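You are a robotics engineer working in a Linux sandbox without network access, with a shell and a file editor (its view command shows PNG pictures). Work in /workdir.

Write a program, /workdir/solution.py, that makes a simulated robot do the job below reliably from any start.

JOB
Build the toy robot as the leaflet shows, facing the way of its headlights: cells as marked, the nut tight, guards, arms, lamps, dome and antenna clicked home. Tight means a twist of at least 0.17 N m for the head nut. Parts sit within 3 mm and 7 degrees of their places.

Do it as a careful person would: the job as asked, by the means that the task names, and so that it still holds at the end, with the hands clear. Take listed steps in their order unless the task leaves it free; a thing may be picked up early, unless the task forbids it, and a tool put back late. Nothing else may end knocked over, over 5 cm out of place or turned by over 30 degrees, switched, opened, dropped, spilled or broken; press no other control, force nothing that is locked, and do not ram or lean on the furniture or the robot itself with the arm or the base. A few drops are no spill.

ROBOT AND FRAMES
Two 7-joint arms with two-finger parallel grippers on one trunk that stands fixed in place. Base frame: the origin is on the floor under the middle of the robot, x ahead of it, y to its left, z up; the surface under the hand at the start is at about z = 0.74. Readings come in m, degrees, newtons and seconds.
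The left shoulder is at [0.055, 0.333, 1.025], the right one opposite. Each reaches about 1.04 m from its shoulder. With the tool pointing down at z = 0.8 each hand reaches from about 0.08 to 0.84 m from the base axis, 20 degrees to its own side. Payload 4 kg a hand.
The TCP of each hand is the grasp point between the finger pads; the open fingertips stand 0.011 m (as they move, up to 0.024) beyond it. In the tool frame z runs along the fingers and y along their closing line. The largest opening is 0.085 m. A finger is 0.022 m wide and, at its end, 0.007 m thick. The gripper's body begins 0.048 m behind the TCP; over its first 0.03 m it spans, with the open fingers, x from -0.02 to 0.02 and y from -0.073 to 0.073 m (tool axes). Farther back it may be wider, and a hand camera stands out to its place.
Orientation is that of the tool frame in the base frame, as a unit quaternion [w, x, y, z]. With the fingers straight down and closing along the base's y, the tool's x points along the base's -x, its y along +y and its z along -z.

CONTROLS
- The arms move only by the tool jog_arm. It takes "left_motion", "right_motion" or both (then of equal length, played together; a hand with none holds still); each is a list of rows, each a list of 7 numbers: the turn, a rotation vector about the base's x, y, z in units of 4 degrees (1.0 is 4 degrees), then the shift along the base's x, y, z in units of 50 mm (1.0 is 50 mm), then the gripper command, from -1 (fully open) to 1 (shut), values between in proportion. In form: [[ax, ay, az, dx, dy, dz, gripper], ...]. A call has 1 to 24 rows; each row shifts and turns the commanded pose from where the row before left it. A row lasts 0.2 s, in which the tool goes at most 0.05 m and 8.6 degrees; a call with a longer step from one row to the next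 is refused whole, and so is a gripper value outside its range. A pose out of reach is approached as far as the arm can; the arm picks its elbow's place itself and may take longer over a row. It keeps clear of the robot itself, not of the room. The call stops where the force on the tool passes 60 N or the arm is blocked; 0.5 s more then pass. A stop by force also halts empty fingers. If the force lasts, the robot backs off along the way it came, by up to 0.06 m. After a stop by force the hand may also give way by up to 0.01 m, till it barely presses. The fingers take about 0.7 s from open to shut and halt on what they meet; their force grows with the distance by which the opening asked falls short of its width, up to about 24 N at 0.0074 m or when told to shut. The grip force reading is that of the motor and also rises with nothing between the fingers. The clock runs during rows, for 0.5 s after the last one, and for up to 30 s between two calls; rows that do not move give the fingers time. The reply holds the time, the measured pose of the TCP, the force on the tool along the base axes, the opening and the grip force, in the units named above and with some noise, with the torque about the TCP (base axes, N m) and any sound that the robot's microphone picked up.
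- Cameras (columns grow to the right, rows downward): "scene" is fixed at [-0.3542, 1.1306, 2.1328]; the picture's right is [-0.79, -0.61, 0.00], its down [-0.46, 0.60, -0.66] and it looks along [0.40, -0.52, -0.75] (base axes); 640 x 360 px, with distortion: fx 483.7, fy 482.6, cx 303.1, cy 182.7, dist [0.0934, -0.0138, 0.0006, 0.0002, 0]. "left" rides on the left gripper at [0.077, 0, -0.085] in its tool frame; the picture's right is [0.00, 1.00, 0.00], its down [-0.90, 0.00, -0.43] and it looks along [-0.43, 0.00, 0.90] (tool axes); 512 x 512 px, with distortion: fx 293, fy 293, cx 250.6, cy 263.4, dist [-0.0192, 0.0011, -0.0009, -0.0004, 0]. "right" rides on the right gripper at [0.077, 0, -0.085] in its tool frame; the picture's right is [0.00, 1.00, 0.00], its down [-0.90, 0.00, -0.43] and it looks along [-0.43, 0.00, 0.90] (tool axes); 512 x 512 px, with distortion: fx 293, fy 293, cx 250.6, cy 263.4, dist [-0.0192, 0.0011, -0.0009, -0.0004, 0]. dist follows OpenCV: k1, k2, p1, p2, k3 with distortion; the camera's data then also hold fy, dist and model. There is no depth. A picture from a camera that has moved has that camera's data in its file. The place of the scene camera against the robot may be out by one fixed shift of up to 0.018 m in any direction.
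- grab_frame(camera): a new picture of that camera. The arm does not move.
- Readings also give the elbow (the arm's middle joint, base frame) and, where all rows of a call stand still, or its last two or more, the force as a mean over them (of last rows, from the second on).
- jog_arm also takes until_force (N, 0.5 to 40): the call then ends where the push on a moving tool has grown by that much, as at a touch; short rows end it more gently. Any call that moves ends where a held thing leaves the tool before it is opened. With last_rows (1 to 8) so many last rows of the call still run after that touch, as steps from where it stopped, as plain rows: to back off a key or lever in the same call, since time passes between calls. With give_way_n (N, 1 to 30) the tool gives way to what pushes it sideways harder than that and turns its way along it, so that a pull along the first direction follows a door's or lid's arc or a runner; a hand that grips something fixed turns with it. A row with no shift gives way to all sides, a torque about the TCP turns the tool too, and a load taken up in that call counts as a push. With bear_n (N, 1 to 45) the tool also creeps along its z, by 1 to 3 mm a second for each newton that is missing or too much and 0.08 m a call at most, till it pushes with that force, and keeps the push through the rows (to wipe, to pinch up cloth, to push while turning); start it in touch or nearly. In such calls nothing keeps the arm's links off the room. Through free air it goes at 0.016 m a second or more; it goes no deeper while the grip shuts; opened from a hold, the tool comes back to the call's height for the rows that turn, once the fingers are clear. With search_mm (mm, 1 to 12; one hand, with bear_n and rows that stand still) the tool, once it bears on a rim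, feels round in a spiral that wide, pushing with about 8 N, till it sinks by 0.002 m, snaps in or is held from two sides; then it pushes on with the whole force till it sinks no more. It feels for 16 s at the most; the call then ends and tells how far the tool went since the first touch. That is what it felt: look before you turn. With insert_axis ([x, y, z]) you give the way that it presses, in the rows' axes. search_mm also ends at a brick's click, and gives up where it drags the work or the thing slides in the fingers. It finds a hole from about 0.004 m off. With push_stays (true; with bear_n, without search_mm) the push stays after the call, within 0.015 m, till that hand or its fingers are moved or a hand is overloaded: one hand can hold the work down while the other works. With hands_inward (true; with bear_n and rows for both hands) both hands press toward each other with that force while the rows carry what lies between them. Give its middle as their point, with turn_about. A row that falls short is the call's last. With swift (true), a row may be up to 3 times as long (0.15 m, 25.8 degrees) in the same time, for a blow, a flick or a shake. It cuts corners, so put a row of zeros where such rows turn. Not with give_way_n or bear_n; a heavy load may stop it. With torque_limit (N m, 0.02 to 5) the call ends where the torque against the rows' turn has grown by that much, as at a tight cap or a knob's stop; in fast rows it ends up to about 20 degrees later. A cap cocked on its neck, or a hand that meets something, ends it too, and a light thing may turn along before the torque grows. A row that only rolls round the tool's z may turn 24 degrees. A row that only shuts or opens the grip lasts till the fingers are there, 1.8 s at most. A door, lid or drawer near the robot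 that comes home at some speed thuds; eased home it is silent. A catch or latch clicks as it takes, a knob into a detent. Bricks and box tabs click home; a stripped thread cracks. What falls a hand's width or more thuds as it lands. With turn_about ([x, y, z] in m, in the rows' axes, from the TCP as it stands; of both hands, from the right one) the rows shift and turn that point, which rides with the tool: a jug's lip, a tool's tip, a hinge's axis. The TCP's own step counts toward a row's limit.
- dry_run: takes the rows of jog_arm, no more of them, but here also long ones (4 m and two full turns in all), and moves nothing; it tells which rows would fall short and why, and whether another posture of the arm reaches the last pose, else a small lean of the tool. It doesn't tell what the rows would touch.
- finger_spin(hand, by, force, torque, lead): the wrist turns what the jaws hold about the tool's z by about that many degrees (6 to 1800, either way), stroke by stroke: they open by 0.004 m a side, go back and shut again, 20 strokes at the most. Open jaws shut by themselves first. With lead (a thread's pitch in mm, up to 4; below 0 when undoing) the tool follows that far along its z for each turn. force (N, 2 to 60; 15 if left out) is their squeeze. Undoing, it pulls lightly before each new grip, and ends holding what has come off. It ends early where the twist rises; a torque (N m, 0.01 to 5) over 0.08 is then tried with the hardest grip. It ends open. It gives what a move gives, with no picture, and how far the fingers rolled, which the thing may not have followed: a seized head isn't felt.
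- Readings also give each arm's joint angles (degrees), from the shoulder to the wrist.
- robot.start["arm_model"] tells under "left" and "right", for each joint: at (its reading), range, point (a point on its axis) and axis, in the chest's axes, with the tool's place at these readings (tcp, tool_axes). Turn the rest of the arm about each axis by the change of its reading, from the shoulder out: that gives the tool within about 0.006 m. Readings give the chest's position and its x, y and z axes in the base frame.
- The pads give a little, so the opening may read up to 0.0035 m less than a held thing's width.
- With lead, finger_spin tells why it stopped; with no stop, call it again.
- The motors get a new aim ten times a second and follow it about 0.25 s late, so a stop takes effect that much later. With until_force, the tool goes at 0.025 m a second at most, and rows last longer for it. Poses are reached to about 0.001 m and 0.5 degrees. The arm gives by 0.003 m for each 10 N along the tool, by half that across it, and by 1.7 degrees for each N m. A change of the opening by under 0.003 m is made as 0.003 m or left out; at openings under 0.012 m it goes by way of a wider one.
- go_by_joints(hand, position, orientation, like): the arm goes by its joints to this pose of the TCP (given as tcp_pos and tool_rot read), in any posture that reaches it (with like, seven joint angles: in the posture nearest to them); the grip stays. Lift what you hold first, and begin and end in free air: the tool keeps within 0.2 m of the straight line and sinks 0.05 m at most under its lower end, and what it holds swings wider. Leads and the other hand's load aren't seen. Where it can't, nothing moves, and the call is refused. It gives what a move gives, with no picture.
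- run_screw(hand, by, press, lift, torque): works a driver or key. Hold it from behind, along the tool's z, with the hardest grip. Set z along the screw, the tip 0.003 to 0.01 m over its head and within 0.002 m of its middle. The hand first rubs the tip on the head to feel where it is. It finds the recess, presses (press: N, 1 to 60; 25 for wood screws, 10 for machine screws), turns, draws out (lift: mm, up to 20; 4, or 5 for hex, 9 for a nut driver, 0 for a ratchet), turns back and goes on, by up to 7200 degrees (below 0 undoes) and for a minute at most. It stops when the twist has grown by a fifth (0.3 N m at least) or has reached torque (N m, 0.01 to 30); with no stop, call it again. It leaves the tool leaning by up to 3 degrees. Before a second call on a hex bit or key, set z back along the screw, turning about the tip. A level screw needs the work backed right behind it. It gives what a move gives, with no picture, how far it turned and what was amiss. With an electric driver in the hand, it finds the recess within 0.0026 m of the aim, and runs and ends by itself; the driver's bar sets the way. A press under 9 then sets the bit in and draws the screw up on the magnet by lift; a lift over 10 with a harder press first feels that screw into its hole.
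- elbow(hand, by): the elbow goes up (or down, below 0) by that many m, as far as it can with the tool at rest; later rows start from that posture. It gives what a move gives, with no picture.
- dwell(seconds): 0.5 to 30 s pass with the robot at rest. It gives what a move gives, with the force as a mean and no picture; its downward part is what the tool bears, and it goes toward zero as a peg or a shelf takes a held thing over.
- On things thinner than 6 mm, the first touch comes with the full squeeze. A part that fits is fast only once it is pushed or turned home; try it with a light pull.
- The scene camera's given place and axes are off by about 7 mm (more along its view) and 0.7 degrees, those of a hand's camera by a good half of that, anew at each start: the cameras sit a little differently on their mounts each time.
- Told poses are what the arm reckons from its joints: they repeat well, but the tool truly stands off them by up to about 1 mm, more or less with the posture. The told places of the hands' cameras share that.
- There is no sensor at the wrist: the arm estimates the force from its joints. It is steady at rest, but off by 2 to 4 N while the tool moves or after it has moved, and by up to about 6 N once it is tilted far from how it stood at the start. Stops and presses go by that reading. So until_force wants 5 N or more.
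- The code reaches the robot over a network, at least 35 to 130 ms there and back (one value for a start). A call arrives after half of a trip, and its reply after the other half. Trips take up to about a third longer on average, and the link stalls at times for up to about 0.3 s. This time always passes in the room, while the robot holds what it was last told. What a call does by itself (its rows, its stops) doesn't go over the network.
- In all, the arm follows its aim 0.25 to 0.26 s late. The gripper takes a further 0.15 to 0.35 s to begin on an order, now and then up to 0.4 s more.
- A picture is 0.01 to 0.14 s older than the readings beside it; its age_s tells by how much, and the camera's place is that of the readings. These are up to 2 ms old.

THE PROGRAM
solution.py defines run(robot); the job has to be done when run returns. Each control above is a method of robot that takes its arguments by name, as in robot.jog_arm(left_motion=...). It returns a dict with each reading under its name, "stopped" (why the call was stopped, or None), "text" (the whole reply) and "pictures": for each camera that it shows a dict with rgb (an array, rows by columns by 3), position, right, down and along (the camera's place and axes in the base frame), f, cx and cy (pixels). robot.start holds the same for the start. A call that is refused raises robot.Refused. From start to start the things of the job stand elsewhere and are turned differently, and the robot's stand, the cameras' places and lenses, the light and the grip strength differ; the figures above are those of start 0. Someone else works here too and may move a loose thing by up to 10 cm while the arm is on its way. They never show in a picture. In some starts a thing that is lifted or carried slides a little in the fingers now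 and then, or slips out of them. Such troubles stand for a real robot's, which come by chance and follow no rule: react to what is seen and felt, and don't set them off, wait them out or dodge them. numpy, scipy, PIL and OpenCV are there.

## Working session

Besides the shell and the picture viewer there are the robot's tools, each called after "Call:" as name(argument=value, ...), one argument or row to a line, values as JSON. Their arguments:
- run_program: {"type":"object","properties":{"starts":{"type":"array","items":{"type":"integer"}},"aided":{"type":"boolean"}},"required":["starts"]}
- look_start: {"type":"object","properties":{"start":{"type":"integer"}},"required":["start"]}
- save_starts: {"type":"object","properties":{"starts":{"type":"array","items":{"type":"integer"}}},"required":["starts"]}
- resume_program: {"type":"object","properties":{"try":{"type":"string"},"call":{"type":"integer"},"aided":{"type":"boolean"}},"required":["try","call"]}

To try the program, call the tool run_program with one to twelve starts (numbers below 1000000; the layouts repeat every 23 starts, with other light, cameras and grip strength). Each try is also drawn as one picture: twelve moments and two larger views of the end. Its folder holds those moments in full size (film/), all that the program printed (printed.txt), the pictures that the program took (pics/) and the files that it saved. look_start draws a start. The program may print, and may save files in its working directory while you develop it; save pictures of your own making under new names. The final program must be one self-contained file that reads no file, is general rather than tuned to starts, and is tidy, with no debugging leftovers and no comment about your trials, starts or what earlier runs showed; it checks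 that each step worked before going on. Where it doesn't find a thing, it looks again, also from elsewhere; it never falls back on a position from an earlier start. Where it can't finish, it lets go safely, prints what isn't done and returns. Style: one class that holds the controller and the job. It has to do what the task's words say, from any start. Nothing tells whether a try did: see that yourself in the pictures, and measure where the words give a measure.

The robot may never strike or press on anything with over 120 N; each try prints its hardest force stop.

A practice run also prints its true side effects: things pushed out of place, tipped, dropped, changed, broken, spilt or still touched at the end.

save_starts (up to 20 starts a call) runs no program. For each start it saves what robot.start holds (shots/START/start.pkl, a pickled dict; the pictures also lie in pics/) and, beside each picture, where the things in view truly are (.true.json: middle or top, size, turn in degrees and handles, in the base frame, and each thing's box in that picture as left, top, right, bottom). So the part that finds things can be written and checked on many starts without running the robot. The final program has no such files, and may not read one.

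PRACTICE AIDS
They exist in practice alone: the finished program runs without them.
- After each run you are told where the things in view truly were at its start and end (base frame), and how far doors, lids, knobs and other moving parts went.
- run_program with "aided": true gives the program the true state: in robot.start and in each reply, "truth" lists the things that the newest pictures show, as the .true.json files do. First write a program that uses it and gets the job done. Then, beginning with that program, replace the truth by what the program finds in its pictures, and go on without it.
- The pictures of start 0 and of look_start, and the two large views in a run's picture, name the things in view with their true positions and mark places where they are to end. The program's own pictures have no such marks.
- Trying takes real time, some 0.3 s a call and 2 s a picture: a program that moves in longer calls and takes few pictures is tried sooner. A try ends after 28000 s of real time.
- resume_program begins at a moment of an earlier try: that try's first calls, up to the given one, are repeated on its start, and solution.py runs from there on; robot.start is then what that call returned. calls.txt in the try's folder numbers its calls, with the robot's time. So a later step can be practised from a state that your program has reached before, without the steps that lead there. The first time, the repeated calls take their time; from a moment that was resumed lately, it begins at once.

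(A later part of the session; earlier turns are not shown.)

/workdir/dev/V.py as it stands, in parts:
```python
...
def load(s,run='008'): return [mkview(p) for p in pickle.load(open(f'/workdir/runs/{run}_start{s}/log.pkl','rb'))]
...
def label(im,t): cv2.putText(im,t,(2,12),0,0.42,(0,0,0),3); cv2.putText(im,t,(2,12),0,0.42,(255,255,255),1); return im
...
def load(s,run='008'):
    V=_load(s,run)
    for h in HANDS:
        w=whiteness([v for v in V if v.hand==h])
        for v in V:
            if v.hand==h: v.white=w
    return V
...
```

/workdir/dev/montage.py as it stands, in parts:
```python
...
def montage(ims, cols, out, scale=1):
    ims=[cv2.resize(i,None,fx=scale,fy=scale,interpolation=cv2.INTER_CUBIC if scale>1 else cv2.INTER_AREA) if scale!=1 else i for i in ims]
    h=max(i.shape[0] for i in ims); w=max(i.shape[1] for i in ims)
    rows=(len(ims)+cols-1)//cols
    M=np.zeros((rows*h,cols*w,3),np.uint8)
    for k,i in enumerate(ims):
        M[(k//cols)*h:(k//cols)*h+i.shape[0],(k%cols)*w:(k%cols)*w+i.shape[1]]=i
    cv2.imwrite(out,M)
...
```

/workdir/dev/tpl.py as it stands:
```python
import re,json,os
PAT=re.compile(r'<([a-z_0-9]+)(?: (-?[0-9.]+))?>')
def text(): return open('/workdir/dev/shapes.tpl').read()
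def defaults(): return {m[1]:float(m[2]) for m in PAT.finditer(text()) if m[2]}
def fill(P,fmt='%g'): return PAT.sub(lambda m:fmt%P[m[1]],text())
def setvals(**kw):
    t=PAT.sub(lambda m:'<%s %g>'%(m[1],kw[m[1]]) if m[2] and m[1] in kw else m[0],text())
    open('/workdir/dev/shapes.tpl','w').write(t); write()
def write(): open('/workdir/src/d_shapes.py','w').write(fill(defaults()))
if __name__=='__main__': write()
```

```bash
cd /workdir; cat src/e_render.py; cut -c1-200 src/f_colour.py; cat src/g_fit.py
```

```text
# ---------------------------------------------------------------- drawing shapes into a view

def project(view, points):
    """Pixels and depths of world points."""
    local = (np.asarray(points) - view.camera[:3, 3]) @ view.camera[:3, :3]
    return view.focal * local[..., :2] / np.maximum(local[..., 2:], 1e-3) + view.centre, local[..., 2]


def rays(view, pixels):
    flat = (np.asarray(pixels, float) - view.centre) / view.focal
    return unit(np.concatenate([flat, np.ones(flat.shape[:-1] + (1,))], axis=-1) @ view.camera[:3, :3].T)


def at_height(view, pixels, z):
    d = rays(view, pixels)
    return view.camera[:3, 3] + d * (z - view.camera[2, 3]) / np.minimum(d[..., 2:], -1e-3)


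def window(view, shape, T, margin):
    """The pixel box (left, top, right, bottom) round a shape, or None if it is out of view."""
    pixels, depth = project(view, moved(T, shape.corners))
    pixels = pixels[depth > 0.02]
    if not len(pixels):
        return None
    size = view.image.shape[1::-1]
    low = np.clip(np.floor(pixels.min(0) - margin), 0, size).astype(int)
    high = np.clip(np.ceil(pixels.max(0) + margin), 0, size).astype(int)
    return None if np.any(high - low <= margin) else np.r_[low, high]


def spans(first, last):
    """For ranges of integers: the range that each member belongs to, and the member."""
    count = np.maximum(last - first + 1, 0)
    owner = np.repeat(np.arange(len(count)), count)
    return owner, np.arange(len(owner)) - np.repeat(np.cumsum(count) - count - first, count)


def render(view, bodies, box, step=1):
    """The nearest face at every step-th pixel of the box; face -1 stands for nothing."""
    corners = np.concatenate([moved(T, s.points)[s.faces] for s, T in bodies])
    normals = np.concatenate([s.normals @ T[:3, :3].T for s, T in bodies])
    levels = np.sum(normals * corners[:, 0], axis=1)
    pixels, depth = project(view, corners)
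    pixels = (pixels - box[:2]) / step
    width, height = (box[2:] - box[:2] + step - 1) // step
    clearance = normals @ view.camera[:3, 3] - levels
    keep = np.flatnonzero((clearance > 1e-6) & (depth.min(1) > 0.012) & (pixels[..., 0].max(1) >= 0)
                          & (pixels[..., 0].min(1) <= width))
    tri = pixels[keep]
    tri = np.take_along_axis(tri, np.argsort(tri[..., 1], axis=1)[..., None], axis=1)
    face, row = spans(np.ceil(np.maximum(tri[:, 0, 1], 0)).astype(int),
                      np.floor(np.minimum(tri[:, 2, 1], height - 1)).astype(int))
    (x0, y0), (x1, y1), (x2, y2) = tri[face].transpose(1, 2, 0)
    long = x0 + (x2 - x0) * (row - y0) / (y2 - y0 + 1e-9)
    short = np.where(row < y1, x0 + (x1 - x0) * (row - y0) / (y1 - y0 + 1e-9),
                     x1 + (x2 - x1) * (row - y1) / (y2 - y1 + 1e-9))
    line, column = spans(np.ceil(np.clip(np.minimum(long, short), 0, width)).astype(int),
                         np.floor(np.clip(np.maximum(long, short), -1, width - 1)).astype(int))
    face = keep[face]
    slope = -(normals[face] @ view.camera[:3, :3]) / clearance[face, None]
    start = (slope[:, 0] * (box[0] - view.centre[0]) / view.focal[0]
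             + slope[:, 1] * (box[1] + step * row - view.centre[1]) / view.focal[1] + slope[:, 2])
    nearness = start[line] + (slope[:, 0] * step / view.focal[0])[line] * column
    keys = np.full(width * height, -1)
    np.maximum.at(keys, (row * width)[line] + column, (nearness * 1e6).astype(np.int64) << 20 | face[line])
    return Record(face=np.where(keys < 0, -1, keys & 0xFFFFF).reshape(height, width), box=box, step=step,
                  normals=np.r_[normals, [UP]], levels=np.r_[levels, -10.0],
                  materials=np.concatenate([s.materials for s, _ in bodies] + [[MATERIAL["other"]]]),
                  body=np.concatenate([np.full(len(s.faces), k) for k, (s, _) in enumerate(bodies)] + [[-1]]))


def outline(view, shape, T, others, spacing=2.5):
    """Points on the visible edges of a shape, with the materials to their two sides."""
    box = window(view, shape, T, 5)
    if box is None:
        return None
    eye = moved(inverse(T), view.camera[:3, 3])
    facing = np.sum(shape.normals * (eye - shape.points[shape.faces[:, 0]]), axis=1)[shape.beside] > 0
    edges = shape.edges[(facing[:, 0] != facing[:, 1]) | (shape.sharp & facing[:, 0])]
    ends, depth = project(view, moved(T, shape.points[edges]))
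    along = ends[:, 1] - ends[:, 0]
    length = np.minimum(np.linalg.norm(along, axis=1), 900) * (depth.min(1) > 0.02) / spacing
    reached = np.r_[0, np.cumsum(length)]
    edge, tick = spans(np.ceil(reached[:-1]).astype(int), np.ceil(reached[1:]).astype(int) - 1)
    share = ((tick - reached[edge]) / length[edge])[:, None]
    points = (1 - share) * shape.points[edges[edge, 0]] + share * shape.points[edges[edge, 1]]
    world = moved(T, points)
    normal = unit(along[edge])[:, ::-1] * (1, -1)
    probes = project(view, world)[0][:, None] + np.array([-1.3, 1.3, -3.0, 3.0])[:, None] * normal[:, None]
    probes = np.round(probes).astype(int) - box[:2]
    inside = np.all((probes >= 0) & (probes < box[2:] - box[:2]), axis=(1, 2))
    drawn = render(view, [(shape, T)] + others, box)
    face = drawn.face[tuple(np.clip(probes, 0, box[2:] - box[:2] - 1)[..., ::-1].transpose(2, 0, 1))]
    normals, materials, body = drawn.normals[face], drawn.materials[face], drawn.body[face]
    above = np.sum(normals * world[:, None], axis=2) - drawn.levels[face]
    reach = 0.8 * MM + 2.5 * np.linalg.norm(world - view.camera[:3, 3], axis=1, keepdims=True) / view.focal[0]
    own = (np.abs(above) < reach) & (body == 0)
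    crease = own[:, 0] & own[:, 1] & (materials[:, 0] == materials[:, 1])
    keep = inside & own[:, :2].any(1) & np.all(above[:, :2] > -reach, axis=1)
    keep &= np.all(materials != MATERIAL["hand"], axis=1)
    keep &= ~crease | (np.sum(normals[:, 0] * normals[:, 1], axis=1) < 0.86)
    plain = np.all((materials[:, :2] == materials[:, 2:]) & (np.sum(normals[:, :2] * normals[:, 2:], axis=2) > 0.8), axis=1)
    return Record(points=points[keep], normal=normal[keep], materials=materials[keep, :2], plain=plain[keep],
                  edges=edges[edge][keep], share=share[keep]) if keep.sum() > 3 else None



# ---------------------------------------------------------------- colours

# Each material's shades against the mat: share; mean brightness, blueness, redness; their spread (Cholesky).
SHADES = {
    "mat": [(35, -0.8, -0.1, -0.8, 17, 0.1, 2.1, -0.2, 0, 2),
            (65, -0.8, -0.1, -0.8, 17, 0.1, 2.1, -0.2, 0, 2)],
    "wood": [(8, -7.6, -18, 15, 20, 1.3, 2.9, -1.5, -1.2, 2.6),
             (92, -3.2, -17, 14, 18, 0.8, 2.7, -1.2, -1, 2.6)],
    "blue": [(30, -75, 49, -24, 23, 0.4, 9.4, 0, -4.9, 3.3),
             (45, -3.8, 54, -24, 20, -1.2, 7.1, 0.8, -4.2, 2.4),
             (25, -2.4, 66, -33, 17, 0.5, 3.3, -0.4, -1.7, 2.4)],
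    "navy": [(41, -33, 89, -31, 18, 0.2, 2.4, 0.6, -0.1, 2.4),
             (59, -33, 89, -31, 18, 0.2, 2.4, 0.6, -0.1, 2.4)],
    "red": [(7, -96, -14, 95, 29, 3.2, 4.1, -8.9, -4.7, 17),
            (38, -48, -4.6, 102, 20, 2, 4.2, -3.8, -8.4, 9.1),
            (55, -16, 7.5, 61, 21, 2.7, 3.5, -12, -9.7, 11)],
    "green": [(62, -55, -68, -93, 21, 1.4, 5, -1.6, 4.3, 5.9),
              (38, -37, -56, -83, 23, 7.4, 10, 6.2, 10, 3.9)],
    "orange": [(13, -51, -62, 65, 27, -1.4, 4.4, -0.7, -1.2, 3.2),
               (87, -35, -75, 69, 21, -1.9, 5.2, -0.8, -1.2, 3)],
    "gold": [(34, -61, -71, 24, 23, 3, 14, -1.5, -3.3, 3.3),
             (4, -45, -63, 20, 29, 0.7, 17, -1.7, -3.1, 3.2),
             (36, -8.9, -71, 17, 25, 8, 16, -3, -2.1, 2.9),
             (26, 30, -43, -3, 18, 6.1, 13, -3.2, -4.4, 5.3)],
    "grey": [(8, -51, 7.1, -3.6, 24, 0.7, 5.1, 0, -1.6, 2.4),
             (11, 12, 17, -7.7, 27, 1.2, 2.4, -0.6, -0.3, 2),
             (80, 19, 18, -8, 22, 0.8, 2.3, -0.5, -0.2, 2)],
    "black": [(4, -140, -9.2, 5.4, 36, 1.8, 6.2, -0.6, -2.3, 3.6),
              (10, -136, -1.4, 2.4, 32, 1.2, 5, -1, -0.6, 3.5),
              (86, -86, 10, -3.5, 27, 2.6, 3.6, -1.4, -0.4, 2.6)],
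    "cream": [(51, -6.4, -8, 1.5, 21, 1, 3.8, -1.8, 0.1, 3.9),
              (49, 18, 2.3, -1.3, 28, 5.7, 4.4, -3.2, -1.8, 2.5)],
    "steel": [(21, -40, -6.6, 6.8, 25, -0.2, 5.6, 0.8, -3.3, 3.6),
              (79, -22, 10, -4, 21, 3.4, 5.8, -1.8, -2.6, 2.5)],
}
TONE_LOW, TONE_STEP, TONE_COUNT = np.array([-230, -130, -120]), np.array([12, 2.5, 2.5]), (28, 100, 108)


def colour_tables():
    """For every tone and material: how well the two agree, and the log odds against the bare bench."""
    tone = TONE_LOW + TONE_STEP * (np.indices(TONE_COUNT).reshape(3, -1).T + 0.5)
    density = np.full((len(tone), len(MATERIALS)), 2e-8, np.float32)
    for name, shades in SHADES.items():
        for share, *numbers in shades:
            spread = np.zeros((3, 3))
            spread[np.tril_indices(3)] = numbers[3:]
            far = np.sum(((tone - numbers[:3]) @ np.linalg.inv(spread).T) ** 2, axis=1)
            density[:, MATERIAL[name]] += share / 1400 / np.linalg.det(spread) * (1 + far / 8) ** -5.5
    fits = density / (density + 0.15 * density.max(1, keepdims=True) + 1e-7)
    fits[:, MATERIAL["other"]] = 1
    bench = 0.6 * density[:, [MATERIAL["mat"]]] + 0.4 * density[:, [MATERIAL["wood"]]]
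    return fits, np.clip(np.log(density / (bench + 0.03 * density.max(1, keepdims=True) + 1e-7)), -3, 3)


COLOUR_FITS, COLOUR_ODDS = colour_tables()


def colour_index(view, colours):
    """Rows of the colour tables for colours from a view."""
    r, g, b = np.moveaxis(colours * (128 / view.white).astype(np.float32), -1, 0)
    total = r + g + b + 45
    tone = (100 * np.log(total / 429), 300 * (b - g) / total, 300 * (r - g) / total)
    return np.ravel_multi_index([((t - low) / step).astype(int) for t, low, step in zip(tone, TONE_LOW, TONE_STEP)],
                                TONE_COUNT, mode="clip")


def whiteness(views):
    """The colour of the mat in a camera's views."""
    pixels = np.mgrid[4:508:6, 4:316:6].reshape(2, -1).T
    colours = []
    for view in views:
        x, y, _ = at_height(view, pixels, MAT_TOP).T
        colours.append(view.image[pixels[:, 1], pixels[:, 0]][(x > 0.2) & (x < 0.75) & (np.abs(y - 0.1) < 0.55)])
    colours = np.concatenate(colours) + 1.0
    tints = np.log(colours[:, ::2] / colours[:, 1:2])
    tint = np.array([0.145, -0.29])
    for width in (0.07, 0.05, 0.03, 0.03):
        weight = np.exp(-0.5 * np.sum(((tints - tint) / width) ** 2, axis=1)) * (colours[:, 1] > 60)
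        tint = weight @ tints / weight.sum()
    return np.exp([tint[0], 0, tint[1]]) * (weight @ colours[:, 1] / weight.sum())


# ---------------------------------------------------------------- fitting shapes to edges

def bystanders(view, shape, T, bodies):
    """Those of the bodies, and the fingers, that may hide a shape or lie right behind it."""
    eye = view.camera[:3, 3]
    centre = moved(T, shape.centre) - eye
    spread = lambda radius, to: np.degrees(np.arcsin(min(1.0, radius / np.linalg.norm(to))))
    near = []
    for other, place in list(bodies) + [(view.fingers, view.tool)]:
        to = moved(place, other.centre) - eye
        if other is not shape or place is not T:
            if angle(centre, to) < spread(shape.radius, centre) + spread(other.radius, to):
                near.append((other, place))
    return near


def edge_places(view, edge, pixels, reach):
    """Where the picture has an edge across from each outline point, and how far to trust it."""
    steps = np.arange(-reach - 2.5, reach + 2.6, 0.5)
    along = edge.normal[:, ::-1] * (1, -1)
    grid = pixels[:, None] + steps[:, None] * edge.normal[:, None]
    profile = sum(cv2.remap(view.image, (grid + k * along[:, None]).astype(np.float32), None, cv2.INTER_CUBIC,
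                            borderMode=cv2.BORDER_REPLICATE).astype(np.float32) for k in (-1, 0, 1)) / 3
    slope = np.linalg.norm(profile[:, 6:-2] - profile[:, 2:-6], axis=2) / 2
    low, here, high = slope[:, :-2], slope[:, 1:-1], slope[:, 2:]
    first, second = (colour_index(view, side) for side in (profile[:, :-10], profile[:, 10:]))
    a, b = edge.materials[:, :1], edge.materials[:, 1:]
    suits = COLOUR_FITS[first, a] * COLOUR_FITS[second, b]
    suits = suits * np.where(a == b, 0.5, 1 - 0.8 * np.maximum(COLOUR_FITS[first, b] * (b > 0), COLOUR_FITS[second, a] * (a > 0)))
    merit = (here >= low) & (here >= high)
    merit = merit * here ** 2 / (here ** 2 + 36) * (0.05 + suits)
    rows = np.arange(len(pixels))
    best = rows, np.argmax(merit * here ** 0.25 * np.exp(-0.5 * (steps[5:-5] / reach) ** 2), axis=1)
    shifts = steps[5:-5][best[1]] + 0.25 * (low - high)[best] / np.minimum((low - 2 * here + high)[best], -1e-6)
    trust = np.minimum(1.0, 2.5 * merit[best]) * np.where(edge.plain, 1.0, 0.4)
    return pixels + np.clip(shifts, -reach - 1, reach + 1)[:, None] * edge.normal, trust


def sighting(view, shape, T, bodies, reach):
    """The outline of a shape in a view, matched to the picture's edges."""
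    size = view.focal[0] * shape.radius / np.linalg.norm(moved(T, shape.centre) - view.camera[:3, 3])
    edge = outline(view, shape, T, bystanders(view, shape, T, bodies), np.clip(size / 25, 1.2, 3.5))
    if edge is not None:
        edge.found, edge.trust = edge_places(view, edge, project(view, moved(T, edge.points))[0], reach)
    return edge


def evidence(view, edge, T, reach, slack):
    """Normal equations for nudging T; the camera may be off by the slack (metres)."""
    world = moved(T, edge.points)
    pixels, depth = project(view, world)
    miss = np.sum((edge.found - pixels) * edge.normal, axis=1)
    slope = np.c_[edge.normal * view.focal, -np.sum(edge.normal * (pixels - view.centre), axis=1)]
    slope = slope / depth[:, None] @ view.camera[:3, :3].T
    camera = np.c_[slope, np.cross(world - view.camera[:3, 3], slope)] * slack * (1, 1, 1, 2, 2, 2)
    swelling = 0.2 * np.diff(edge.materials == 0, axis=1) * np.where(edge.materials[:, :1] == 0, -1, 1)
    J = np.c_[slope, np.cross(world - T[:3, 3], slope), camera, swelling]
    weight = edge.trust / (1 + (miss / (0.2 + 0.3 * reach)) ** 2) ** 2
    weight = weight / (0.4 ** 2 * (1 + weight.sum() / 120))
    H, b = J.T @ (J * weight[:, None]), J.T @ (weight * miss)
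    through = H[:6, 6:] @ np.linalg.inv(H[6:, 6:] + np.eye(7))
    return H[:6, :6] - through @ H[6:, :6], b[:6] - through @ b[6:], np.minimum(1, 2 * edge.trust) * (np.abs(miss) < 1.2)


def certainty(metres, degrees, frame=None):
    """The information matrix of spreads along, and about, the axes of a frame."""
    spread = np.r_[np.broadcast_to(metres, 3), np.radians(np.broadcast_to(degrees, 3))]
    axes = np.eye(6) if frame is None else np.kron(np.eye(2), frame[:3, :3])
    return axes @ np.diag(spread ** -2.0) @ axes.T


def fit(shape, guess, prior, views, bodies, reaches=(5, 3, 2, 1.5), slack=0.4 * MM, start=None):
    """The pose near the guess that suits the views, and the share of its outline that they bear out."""
    T = guess if start is None else start
    H, matched = prior, []
    for reach in reaches:
        edges = [(view, sighting(view, shape, T, bodies, reach)) for view in views]
        for _ in range(3):
            H, b, matched = prior, prior @ offset(guess, T), []
            for view, edge in edges:
                if edge is not None:
                    more_H, more_b, good = evidence(view, edge, T, reach, slack)
                    H, b, matched = H + more_H, b + more_b, matched + list(good)
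            T = nudged(T, np.linalg.solve(H, b))
    return Record(T=T, information=H, seen=len(matched), match=np.sum(matched) / max(len(matched), 1))


def calibrate(views, landmarks, reaches):
    """Corrects the views and the landmarks: for each hand, its camera's mount and the bias of its readings."""
    hands = {hand: 12 * i for i, hand in enumerate(HANDS)}
    first = 12 * len(HANDS)
    prior = linalg.block_diag(*[certainty(4 * MM, 0.6), certainty(0.6 * MM, 1e-3)] * len(HANDS), *[m.prior for m in landmarks])
    guesses = [mark.T for mark in landmarks]
    mounts = {view.hand: inverse(view.tool) @ view.camera for view in views}
    biases = {view.hand: nudged(np.eye(4), offset(view.tool, view.told)) for view in views}
    for reach in reaches:
        bodies = [(mark.shape, mark.T) for mark in landmarks]
        pairs = [(view, k, sighting(view, *body, bodies, reach)) for view in views for k, body in enumerate(bodies)]
        pairs += [(view, None, sighting(view, view.fingers, view.tool, [], reach)) for view in views]
        for _ in range(3):
            H, b = prior, prior @ np.concatenate(
                [np.r_[offset(MOUNT, mounts[hand]), offset(np.eye(4), biases[hand])] for hand in HANDS]
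                + [offset(guess, mark.T) for guess, mark in zip(guesses, landmarks)])
            for view, k, edge in pairs:
                if edge is None:
                    continue
                T = view.tool if k is None else landmarks[k].T
                more_H, more_b, _ = evidence(view, edge, T, reach, 0.4 * MM)
                link, carried = np.zeros((6, len(b))), np.eye(6)
                carried[:3, 3:] = np.cross(T[:3, 3] - view.camera[:3, 3], np.eye(3))
                link[:, hands[view.hand]:][:, :6] = -carried @ np.kron(np.eye(2), view.tool[:3, :3])
                if k is not None:
                    link[:3, hands[view.hand] + 6:][:, :3] = -np.eye(3)
                    link[:, first + 6 * k:][:, :6] = np.eye(6)
                H, b = H + link.T @ more_H @ link, b + link.T @ more_b
            steps = iter(np.linalg.solve(H, b).reshape(-1, 6))
            for hand in HANDS:
                mounts[hand], biases[hand] = nudged(mounts[hand], next(steps)), nudged(biases[hand], next(steps))
            for mark in landmarks:
                mark.T = nudged(mark.T, next(steps))
            for view in views:
                view.tool = shift(biases[view.hand][:3, 3]) @ view.told
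                view.camera = view.tool @ mounts[view.hand]
    return mounts, {hand: bias[:3, 3] for hand, bias in biases.items()}
```

```bash
cd /workdir; cat dev/V.py dev/c1.py dev/S.py dev/build.py dev/lab.py; cat solution.py | tail -150
```

```text
from S import *
import pickle,geo,time,functools
from montage import montage
@functools.lru_cache(None)
def fing(w): return mesh(finger_pieces(w),20)
def mkview(p,cam=None):
    K=geo.camK(p); m=cv2.initUndistortRectifyMap(K,np.array(p['dist']),None,K,p['rgb'].shape[1::-1],cv2.CV_32FC1)
    im=cv2.remap(p['rgb'],*m,cv2.INTER_CUBIC,borderMode=cv2.BORDER_REPLICATE)
    h=p['hand']; c=pose(p['position'],Rotation.from_matrix(geo.camR(p)).as_matrix())
    return Record(image=im,camera=(c if cam is None else cam).copy(),focal=np.array([p['f'],p['fy']]),centre=np.array([p['cx'],p['cy']]),hand=h,tool=c@inverse(MOUNT),told=c@inverse(MOUNT),opening=p['widths'][h],fingers=fing(round(p['widths'][h],4)),name=p.get('name'),truth=p.get('truth'),white=np.ones(3))
def load(s,run='008'): return [mkview(p) for p in pickle.load(open(f'/workdir/runs/{run}_start{s}/log.pkl','rb'))]
def draw(view,bodies,c=None,half=None,size=330,others=[],gam=0.8):
    s0,T0=bodies[0]
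    c=moved(T0,s0.centre) if c is None else np.array(c); half=half or s0.radius*1.15
    uv,d=project(view,c); r=half/max(d,.01)*293; s=size/(2*r)
    M=np.array([[-s,0,size/2+s*uv[0]],[0,-s,size/2+s*uv[1]]])
    im=cv2.warpAffine((255*(np.clip(view.image,0,255)/255)**gam)[:,:,::-1].astype(np.uint8),M,(size,size),flags=cv2.INTER_CUBIC)
    for k,(sh,T) in enumerate(bodies):
        o=outline(view,sh,T,bystanders(view,sh,T,bodies+others),max(1,5/s))
        if o is None: continue
        for p in project(view,moved(T,o.points))[0]@M[:,:2].T+M[:,2]:
            cv2.circle(im,(int(p[0]*16),int(p[1]*16)),12,(0,255,0) if k==0 else (255,255,0),-1,cv2.LINE_AA,4)
    return im
def at(x,y,z,yaw): return shift(x,y,z)@turn(2,yaw)
def label(im,t): cv2.putText(im,t,(2,12),0,0.42,(0,0,0),3); cv2.putText(im,t,(2,12),0,0.42,(255,255,255),1); return im
_load=load
def load(s,run='008'):
    V=_load(s,run)
    for h in HANDS:
        w=whiteness([v for v in V if v.hand==h])
        for v in V:
            if v.hand==h: v.white=w
    return V
PAL=np.array([(255,0,255),(110,130,140),(60,110,170),(255,140,40),(140,0,0),(0,0,255),(0,200,0),(0,128,255),(0,230,255),(220,220,220),(0,0,0),(190,255,220),(130,90,130),(40,40,40)],np.uint8)
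def classes(v):
    F=COLOUR_FITS[colour_index(v,v.image)].copy(); F[...,0]=.3; return PAL[F.argmax(-1)]
from V import *
STARTS=(0,2,3,6,7,9,10,11,12,14,16,20)
def truthof(V):
    out=[]
    for v in V:
        for t in v.truth or []:
            if not any(t['name']==u['name'] and t['centre']==u['centre'] for u in out): out.append(t)
    return out
if __name__=='__main__':
  ims=[]
  for s in STARTS:
    V=load(s); b=[t for t in truthof(V) if 'base' in t['name']][0]
    m=Record(shape=SHAPES['base'],T=at(*b['centre'][:2],.748,b['yaw']-90),prior=certainty([.02,.02,.0001],[.02,.02,5]))
    t=time.time(); calibrate(V,[],(28,20,12,6,3)); M=calibrate(V,[m],(8,6,4,3,2,1.5)); t=time.time()-t
    out=[]
    for v in V:
        f=fit(m.shape,m.T,certainty(.003,1),[v],[],(2,1.5),slack=1e-6)
        if f.seen>200: out.append(np.r_[offset(f.T,m.T)*1000,f.match])
    fs=[fit(v.fingers,v.tool,certainty(.003,.01),[v],[],(2,1.5),slack=1e-6) for v in V]
    print(s,'%.1fs'%t,[(offset(M[h],MOUNT)*1000).round(1) for h in HANDS],((m.T[:3,3]-b['centre'])[:2]*1000).round(1),'rms',np.sqrt((np.array(out)**2).mean(0)).round(2),np.mean([offset(f.T,v.tool)[:3]@v.tool[:3,:3]*1000 for f,v in zip(fs,V)],0).round(2))
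    ims.append(draw(V[5],[(m.shape,m.T)],size=300))
  montage(ims,6,'../view/a.png')
def calib(s):
    V=load(s); b=[t for t in truthof(V) if 'base' in t['name']][0]
    m=Record(shape=SHAPES['base'],T=at(*b['centre'][:2],.748,b['yaw']-90),prior=certainty([.02,.02,.0001],[.02,.02,5]))
    calibrate(V,[],(28,20,12,6,3)); M,Bs=calibrate(V,[m],(8,6,4,3,2,1.5))
    return V,m,M,Bs
def plane(v,T,xr,yr,s,step=10,gam=.7):
    X,Y=np.meshgrid(np.arange(xr[1],xr[0],-1/s),np.arange(yr[1],yr[0],-1/s),indexing='ij')
    uv=project(v,moved(T,np.stack([X,Y,0*X],-1)*MM))[0].astype(np.float32)
    im=(255*(cv2.remap(v.image,uv,None,cv2.INTER_CUBIC)[...,::-1]/255.)**gam).astype(np.uint8); g=im.copy()
    for x in range(int(np.ceil(xr[0]/step)*step),xr[1],step):
        u=int(round((xr[1]-x)*s)); cv2.line(g,(0,u),(im.shape[1],u),(0,255,0),1); cv2.putText(im,str(x),(0,u),0,0.38,(255,0,255),1)
    for y in range(int(np.ceil(yr[0]/step)*step),yr[1],step):
        u=int(round((yr[1]-y)*s)); cv2.line(g,(u,0),(u,im.shape[0]),(0,255,0),1); cv2.putText(im,str(y),(u,12),0,0.38,(255,0,255),1)
    return cv2.addWeighted(im,0.75,g,0.25,0)
import sys,glob,os; sys.path.insert(0,'/workdir/dev')
os.environ.setdefault('OPENBLAS_NUM_THREADS','1')
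import linecache
_src=''.join(open(_f).read() for _f in sorted(glob.glob('/workdir/src/*.py')))
linecache.cache['SRC']=(len(_src),None,_src.splitlines(True),'SRC')
exec(compile(_src,'SRC','exec'))
cv2.setNumThreads(1)
np.set_printoptions(precision=4,suppress=True,linewidth=160)
import glob,sys
def source(upto='z'):
    return ''.join(open(f).read() for f in sorted(glob.glob('/workdir/src/*.py')) if f.split('/')[-1][0]<=upto)
if __name__=='__main__':
    s=source()
    if len(sys.argv)>1: s+='\n\n'+open(sys.argv[1]).read()
    open('/workdir/solution.py','w').write(s)
from c1 import *
KIND={'robot drive base':'base','round cell':'cell','battery cover':'cover','waist ring':'waist ring','robot torso':'torso','chest panel':'panel','robot backpack':'backpack','neck ring':'neck ring','robot head':'head','robot claw':'claw','track guard':'guard','head nut':'nut','robot arm':'arm'}
def tpose(t):
    k=KIND[t['name']]; sh=SHAPES[k]; T=turn(2,t['yaw']-(0 if k=='guard' else 90)); T[:3,3]=np.array(t['centre'])-T[:3,:3]@sh.centre; return k,T
if __name__=='__main__':
  data=[]; ims=[]
  for s in STARTS:
    V=load(s); tr=truthof(V); b=[t for t in tr if 'base' in t['name']][0]; pn=[t for t in tr if 'panel' in t['name']][0]['centre']
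    m=Record(shape=SHAPES['base'],T=at(*b['centre'][:2],.748,b['yaw']-90),prior=certainty([.002,.002,.0001],[.02,.02,1]))
    calibrate(V,[m],(10,8,6,5,4,3,3,2))
    B=[(m.shape,m.T)]; bad=[]
    for t in tr:
        if t['name'] not in KIND or 'base' in t['name']: continue
        k,T=tpose(t)
        if t['tilt']>2: bad.append(t['centre']); continue
        f=max((fit(SHAPES[k],T@shift(SHAPES[k].centre)@turn(2,a)@shift(-SHAPES[k].centre),certainty(.002,2),V,B,(3,2)) for a in ((0,90,180,270) if s==0 or k in('arm','claw') else (0,))),key=lambda f:f.match)
        if s==0: print(k,round(f.match,2),round(heading(f.T)-t['yaw']),(offset(f.T,T)[:3]*1000).round(1))
        if f.match>.55: B.append((SHAPES[k],f.T))
        else: bad.append(t['centre'])
    for v in V:
        d=render(v,B+[(v.fingers,v.tool)],np.array([0,0,512,512])); lab=d.materials[d.face]
        lab[d.body[d.face]==len(B)]=13
        P=at_height(v,np.stack(np.meshgrid(np.arange(512),np.arange(512)),-1),.748); x,y=P[...,0]-pn[0],P[...,1]-pn[1]
        lab[(lab==0)&(x>-.025)&(x<.23)&(y>-.57)&(y<.26)]=1
        lab[(lab==0)&(((x>.26)&(x<.45)&(y<-.2)&(y>-.72))|((x>-.05)&(x<.3)&((abs(y+.68)<.07)|(abs(y-.37)<.07))))]=2
        ok=ndimage.minimum_filter(lab,3)==ndimage.maximum_filter(lab,3); ok[(lab<3)&(ndimage.maximum_filter(lab,9)>2)]=False
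        ok[440:]=False; ok[(np.arange(512)[:,None]>370)&(abs(np.arange(512)-256)>120)]=False
        w=np.median(v.image[ok&(lab==1)],axis=0) if (ok&(lab==1)).sum()>3000 else None
        if w is None: continue
        rng=np.random.default_rng(0); c=[];l=[]
        for k in range(1,14):
            px=v.image[ok&(lab==k)]
            if len(px): px=px[rng.permutation(len(px))[:600]]; c.append(px); l+=[k]*len(px)
        data.append((s,v.hand,v.name,w,np.concatenate(c),np.array(l)))
  pickle.dump(data,open('lab.pkl','wb'))
  for s in STARTS:
    print(s,' | '.join('%s %s'%(h[0],' '.join('%d/%.2f/%.2f'%(d[3][1],np.log(d[3][0]/d[3][1]),np.log(d[3][2]/d[3][1])) for d in data if d[0]==s and d[1]==h)) for h in HANDS))
import sys; sys.path.insert(0,'/workdir/dev')
from X import *
def run(robot):
    x=X(robot); t=time.time()
    for h in HANDS:
        p=dict(robot.start['pictures'][h]); p.update(name='start',hand=h,tools={k:x.T(k) for k in HANDS},widths={k:.085 for k in HANDS},q=x.q(h),truth=robot.start['truth']); x.log.append(p)
    B=[np.array(k['centre']) for k in robot.start['truth'] if 'base' in k['name']][0]
    def go(h,T):
        if abs(swivel(h,x.q(h)))>12:
            t0=x.last['time']; s0=swivel(h,x.q(h)); x.last=robot.elbow(hand=h,by=0.3); ev.append('elbow %.0f>%.0f %.1fs'%(s0,swivel(h,x.q(h)),x.last['time']-t0))
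        A=x.T(h); best=None
        for r in (0,1,-1):
            P=between(A,T,0.045,r); Q=follow(h,x.q(h),P); c=strain(h,Q)
            if np.isfinite(c[2:]).all(): best=P; break
        if best is None: ev.append('NOWAY'); return False
        P=[A]+best; rows=[list(np.degrees(d[3:])/4)+list(d[:3]/.05)+[-1] for d in map(offset,P[1:],P[:-1])]
        while rows:
            x.last=robot.jog_arm(**{h+'_motion':rows[:24]}); rows=rows[24:]
        e=apart(x.T(h),T)
        if x.last['stopped'] or e[0]>.003 or e[1]>1 or np.abs(x.q(h)-Q[-1]).max()>4: ev.append('short %s %s %s'%(x.last['stopped'],np.round(e,3),(x.q(h)-Q[-1]).round()))
        return True
    def view(h,yaw,lean):
        T=cam_at([B[0],B[1],.80],0.33,downward(yaw,lean),12)
        T[2,3]=max(T[2,3],1.02)
        while not reach_cost(h,T)[0]<0.4 and T[0,3]>.3: T[:2,3]-=unit(T[:2,3]-shoulder(h)[:2])*0.02
        return T
    z=1.06; ev=[]
    def shot(h,T,name):
        if go(h,T): x.shot(h,name)
    shot('left',pose([.45,.52,z],downward(100)),'survey')
    shot('right',pose([.45,-.26,z],downward(-90)),'survey')
    shot('right',pose([.45,-.02,z],downward(-90)),'survey')
    shot('right',view('right',-60,5),'base'); shot('right',view('right',5,20),'base')
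    go('right',pose([.33,-.30,1.08],downward(-90)))
    shot('left',pose([.45,.27,z],downward(90)),'survey')
    shot('left',view('left',60,5),'base'); shot('left',view('left',5,20),'base')
    print(round(time.time()-t),x.last['time'],ev); x.save()
    if PROBE:
        h='left'; x.last=robot.dwell(seconds=1); T0=x.T(h); out=[]
        for d in [0]*4+[.0003]*4+[-.0003]*4+[.002,0,-.002,0]:
            x.last=robot.jog_arm(left_motion=[[0,0,0,d/.05,0,0,-1]]); out.append((d,(offset(x.T(h),T0)[:3]*1000).round(1)))
        pickle.dump(out,open('probe.pkl','wb'))
from ikfit import swivel
PROBE=True
```

```bash
cd /workdir/dev; python -c "
import tpl; tpl.setvals(i_r=6.75,i_t=28.3,i_cr=2.3,i_c=32.2,i_br=5,i_bz=87.5,i_rod=2)"; cat X.py gmm.py montage.py ikfit.py | head -150; ls ../view | head -100; python - <<'E'
import json
print(open('/workdir/shots/0/pics/000_scene.true.json').read()[:1500])
E
```

```text
from S import *
import pickle,time
from lib import q2R
MOUNT=pose([0.0765,0,-0.085],np.array([[0,1,0],[-0.9028,0,-0.43],[-0.43,0,0.9028]]).T)
class X:
    def __init__(s,robot):
        s.r=robot; s.last=robot.start; s.g={'left':-1,'right':-1}; s.log=[]
    def T(s,h): return pose(s.last[h+'_tcp_pos'],q2R(s.last[h+'_tool_rot']))
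    def q(s,h): return np.array(s.last[h+'_joint angles'])
    def best(s,h,T):
        Q=postures(h,T)[0]; m=np.minimum(Q-JOINT_LOW,JOINT_HIGH-Q).min(1)
        el=forward(h,np.nan_to_num(Q))[1]
        c=np.maximum(0,20-m)*3+np.abs(np.repeat(SWIVELS,2))*.3+np.abs(Q-s.q(h)).sum(1)*.05+1000*np.maximum(0,(el[:,1]*SIDE[h]-0.40))*(h=='right')
        c[~(m>2)]=1e9
        return Q[np.argmin(c)] if c.min()<1e9 else None
    def fly(s,h,T):
        q=s.best(h,T)
        if q is None: print('no posture',h,T[:3,3]); return False
        x,y,z,w=Rotation.from_matrix(T[:3,:3]).as_quat(); t0=s.last['time']; q0=s.q(h); w0=time.time()
        try: s.last=s.r.go_by_joints(hand=h,position=list(T[:3,3]),orientation=[w,x,y,z],like=list(q))
        except s.r.Refused as e: print('refused',e); return False
        print('fly',h,'dt %.1f wall %.1f'%(s.last['time']-t0,time.time()-w0),'dq %.0f'%np.abs(s.q(h)-q0).max(),(s.q(h)-q).round(0),np.round(apart(s.T(h),T),4),s.last['stopped'])
        return True
    def go(s,h,T,step=0.04,**kw):
        d=offset(T,s.T(h)); rv=np.degrees(d[3:])
        n=int(max(1,np.ceil(np.linalg.norm(d[:3])/step),np.ceil(np.linalg.norm(rv)/8)))
        rows=[list(rv/n/4)+list(d[:3]/n/0.05)+[s.g[h]]]*n
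        while rows:
            s.last=s.r.jog_arm(**{h+'_motion':rows[:24]},**kw); rows=rows[24:]
            if s.last['stopped']: print('STOP',s.last['stopped']); break
        return s.last
    def grip(s,h,w):
        s.g[h]=float(np.clip(1-2*w/0.085,-1,1))
        s.last=s.r.jog_arm(**{h+'_motion':[[0,0,0,0,0,0,s.g[h]]]}); return s.last[h+'_grip_width']
    def shot(s,h,name):
        s.last=r=s.r.dwell(seconds=0.5); g=s.r.grab_frame(camera=h); p=dict(g['pictures'][h])
        p.update(name=name,hand=h,tools={k:s.T(k) for k in HANDS},widths={k:r[k+'_grip_width'] for k in HANDS},q=s.q(h),truth=g.get('truth'))
        s.log.append(p); return p
    def save(s): pickle.dump(s.log,open('log.pkl','wb'))
def cam_at(target,dist,R,off=0):
    d=(R@turn(1,off)@MOUNT)[:3,2]
    return pose(np.array(target)-d*dist-R[:3,:3]@MOUNT[:3,3],R)
from V import *
def feats(c):
    s=c.sum(-1)+45.; return np.stack([300*(c[...,0]-c[...,1])/s,300*(c[...,2]-c[...,1])/s,100*np.log(s/429)],-1)
def gmm(F,K,floor=(1.6,1.6,14),it=40,out=0.03):
    rng=np.random.default_rng(0); F=F[rng.permutation(len(F))[:12000]]
    o=np.argsort(F[:,2]); R=np.zeros((len(F),K))
    for k,ix in enumerate(np.array_split(o,K)): R[ix,k]=1
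    R*=(np.linalg.norm((F-np.median(F,0))/(np.percentile(abs(F-np.median(F,0)),70,axis=0)+floor),axis=1)<4)[:,None]
    for _ in range(it):
        w=R.sum(0)/R.sum(); mu=R.T@F/R.sum(0)[:,None]
        C=[((F-mu[k]).T*R[:,k])@(F-mu[k])/R[:,k].sum()+np.diag(floor)**2 for k in range(K)]
        D=np.stack([w[k]*np.exp(-.5*np.sum((F-mu[k])@np.linalg.inv(C[k])*(F-mu[k]),1))/np.sqrt(np.linalg.det(C[k]))/15.75 for k in range(K)],1)
        R=D/(D.sum(1,keepdims=True)+out/3e6)
    return w,mu,C
def table(C,L,Ks,outs={}):
    lines=[]
    for name,K in Ks.items():
        w,mu,Cv=gmm(feats(C[L==MATERIAL[name]]),K,out=outs.get(name,3)); rows=[]
        for k in np.argsort(mu[:,2]):
            c=Cv[k]; p=[2,1,0]; l=np.linalg.cholesky(c[np.ix_(p,p)])
            rows.append('(%d, %s)'%(max(1,round(100*w[k])),', '.join('%g'%(round(x,1)+0 if abs(x)<10 else round(x)) for x in np.r_[mu[k][p],l[np.tril_indices(3)]])))
        lines.append('    "%s": [%s],'%(name,(',\n'+' '*(9+len(name))).join(rows)))
    return '\n'.join(lines)
def write(tab):
    s=open('/workdir/dev/colour.tpl').read().replace('@TABLE@',tab); open('/workdir/src/f_colour.py','w').write(s)
if __name__=='__main__':
    from plotc import loadlab
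    from c1 import STARTS
    C,L=loadlab(); data=pickle.load(open('lab.pkl','rb')); X=[];Y=[]
    for s in STARTS:
        for v in load(s):
            w=[d[3] for d in data if d[0]==s and d[1]==v.hand][0]; c=v.image/w*128; f=feats(c)
            for name,m in (('green',(f[...,0]<-45)&(f[...,1]<-15)&(f[...,2]>-110)),('orange',(f[...,0]>50)&(f[...,1]<-50)&(f[...,2]>-90)),('navy',(f[...,1]>85)&(f[...,0]>-42)&(f[...,2]>-110))):
                m=ndimage.binary_erosion(m); X.append(c[m]); Y+=[MATERIAL[name]]*m.sum()
    C=np.concatenate([C]+X); L=np.r_[L,Y]; print(np.bincount(L))
    write(table(C,L,dict(mat=2,wood=2,blue=3,navy=2,red=3,green=2,orange=2,gold=4,grey=3,black=3,cream=2,steel=2),dict(mat=60,wood=30)))
import cv2, numpy as np, sys
def montage(ims, cols, out, scale=1):
    ims=[cv2.resize(i,None,fx=scale,fy=scale,interpolation=cv2.INTER_CUBIC if scale>1 else cv2.INTER_AREA) if scale!=1 else i for i in ims]
    h=max(i.shape[0] for i in ims); w=max(i.shape[1] for i in ims)
    rows=(len(ims)+cols-1)//cols
    M=np.zeros((rows*h,cols*w,3),np.uint8)
    for k,i in enumerate(ims):
        M[(k//cols)*h:(k//cols)*h+i.shape[0],(k%cols)*w:(k%cols)*w+i.shape[1]]=i
    cv2.imwrite(out,M)
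if __name__=='__main__':
    out,cols,scale=sys.argv[1],int(sys.argv[2]),float(sys.argv[3])
    montage([cv2.imread(f) for f in sys.argv[4:]],cols,out,scale)
from S import *
import pickle,glob
from scipy.optimize import least_squares
def jacob(h,q):
    T=forward(h,q+np.r_[np.zeros((1,7)),np.eye(7)*0.01])[0]
    d=T[1:,:3,3]-T[0,:3,3]; W=T[1:,:3,:3]@T[0,:3,:3].T
    return T[0],np.c_[d,W[:,2,1],W[:,0,2],W[:,1,0]].T/0.01
def sim(h,q,D,w,n=8):
    T0=forward(h,q)[0][0]; q=q.copy()
    for k in list(range(1,n+1))+[n]:
        T,J=jacob(h,q); e=offset(nudged(T0,D*k/n),T)
        q+=w*np.linalg.pinv(J*w)@e if 0 else w*(np.linalg.pinv(J*w)@e)
    return q
def swivel(h,q):
    _,e,w=forward(h,q); a=unit(w[0]-shoulder(h)); c=unit(np.cross(UP,a)); u=e[0]-shoulder(h)
    return np.degrees(np.arctan2(u@c,u@np.cross(a,c)))
if __name__=='__main__':
    M=[m for f in sorted(glob.glob('../runs/007*/moves.pkl')) for m in pickle.load(open(f,'rb'))]
    M=[m for m in M if np.linalg.norm(offset(forward(m[0],m[3])[0][0],nudged(forward(m[0],m[1])[0][0],m[2])))<0.02]
    f=lambda x:[swivel(m[0],sim(m[0],m[1],m[2],np.exp(np.r_[0,x])))-swivel(m[0],m[3]) for m in M]
    x=least_squares(lambda x:np.r_[f(x),x],np.zeros(6),diff_step=None,max_nfev=8).x
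    print(np.exp(x))
    for m,a,b in zip(M,f(np.zeros(6)),f(x)): print(m[0],'%.1f -> %.1f  err %.1f %.1f'%(swivel(m[0],m[1]),swivel(m[0],m[3]),a,b))
a.png
b.png
c.png
{"time_s": 0.0, "things": [{"name": "robot drive base", "centre": [0.458, 0.123, 0.857], "size": [0.136, 0.128, 0.218], "yaw": -3.0, "tilt": 0, "foot_top_z": [0.748, 0.966], "box": [292, 148, 310, 155]}, {"name": "round cell", "centre": [0.269, 0.569, 0.761], "size": [0.05, 0.026, 0.026], "yaw": 95.0, "tilt": 7, "foot_top_z": [0.746, 0.775], "box": [249, 261, 265, 278]}, {"name": "round cell", "centre": [0.371, 0.311, 0.761], "size": [0.05, 0.026, 0.026], "yaw": 42.0, "tilt": 7, "foot_top_z": [0.746, 0.775], "box": [276, 201, 290, 209]}, {"name": "battery cover", "centre": [0.379, 0.505, 0.765], "size": [0.086, 0.066, 0.034], "yaw": -73.0, "tilt": 0, "foot_top_z": [0.748, 0.782], "box": [231, 226, 259, 254]}, {"name": "waist ring", "centre": [0.483, 0.588, 0.753], "size": [0.046, 0.046, 0.018], "yaw": -32.0, "tilt": 12, "foot_top_z": [0.738, 0.769], "box": [199, 234, 214, 249]}, {"name": "robot torso", "centre": [0.453, 0.33, 0.782], "size": [0.126, 0.062, 0.068], "yaw": -90.0, "tilt": 0, "foot_top_z": [0.748, 0.816], "box": [247, 179, 275, 209]}, {"name": "chest panel", "centre": [0.273, 0.3, 0.775], "size": [0.052, 0.004, 0.054], "yaw": -90.0, "tilt": 0, "foot_top_z": [0.748, 0.802], "box": [301, 205, 311, 221]}, {"name": "robot backpack", "centre": [0.387, -0.044, 0.773], "size": [0.036, 0.029, 0.05], "yaw": -173.0, "tilt": 0, "foot_top_z": [0.748, 0.798], "box": [330, 138, 342, 154]}, {"name": "neck ring", "centre": [0.321, 0.13, 0.754], "size": [0.034, 0.034, 0.012], "ya
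```

```bash
cd /workdir/dev; cat > /tmp/a.py <<'E'
from c1 import *
V=load(10)
montage([label(v.image[:,:,::-1].copy(),'%d %s %s'%(i,v.hand,v.name)) for i,v in enumerate(V) if i in (0,2,3,4,7,6)],3,'../view/a.png')
E
PYTHONPATH=. python /tmp/a.py
```

```text
Traceback (most recent call last):
  File "/tmp/a.py", line 1, in <module>
    from c1 import *
  File "/workdir/dev/c1.py", line 1, in <module>
    from V import *
  File "/workdir/dev/V.py", line 1, in <module>
    from S import *
  File "/workdir/dev/S.py", line 6, in <module>
    exec(compile(_src,'SRC','exec'))
    ~~~~^^^^^^^^^^^^^^^^^^^^^^^^^^^^
  File "SRC", line 5, in <module>
    import cv2
ModuleNotFoundError: No module named 'cv2'
```

View /workdir/view/a.png

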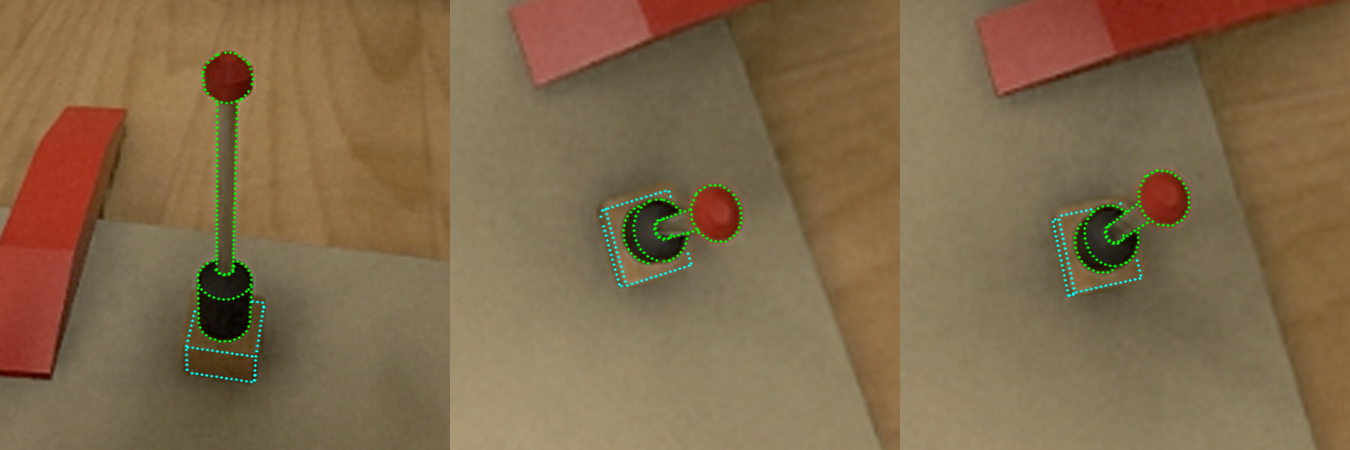

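```bash
cd /workdir/dev; echo $PYTHONPATH; cat > /workdir/dev/py <<'E'
#!/bin/bash
cd /workdir/dev; PYTHONPATH=/workdir/dev:$PYTHONPATH exec python "$@"
E
chmod +x py; ./py /tmp/a.py
```

```text
(no output)
```

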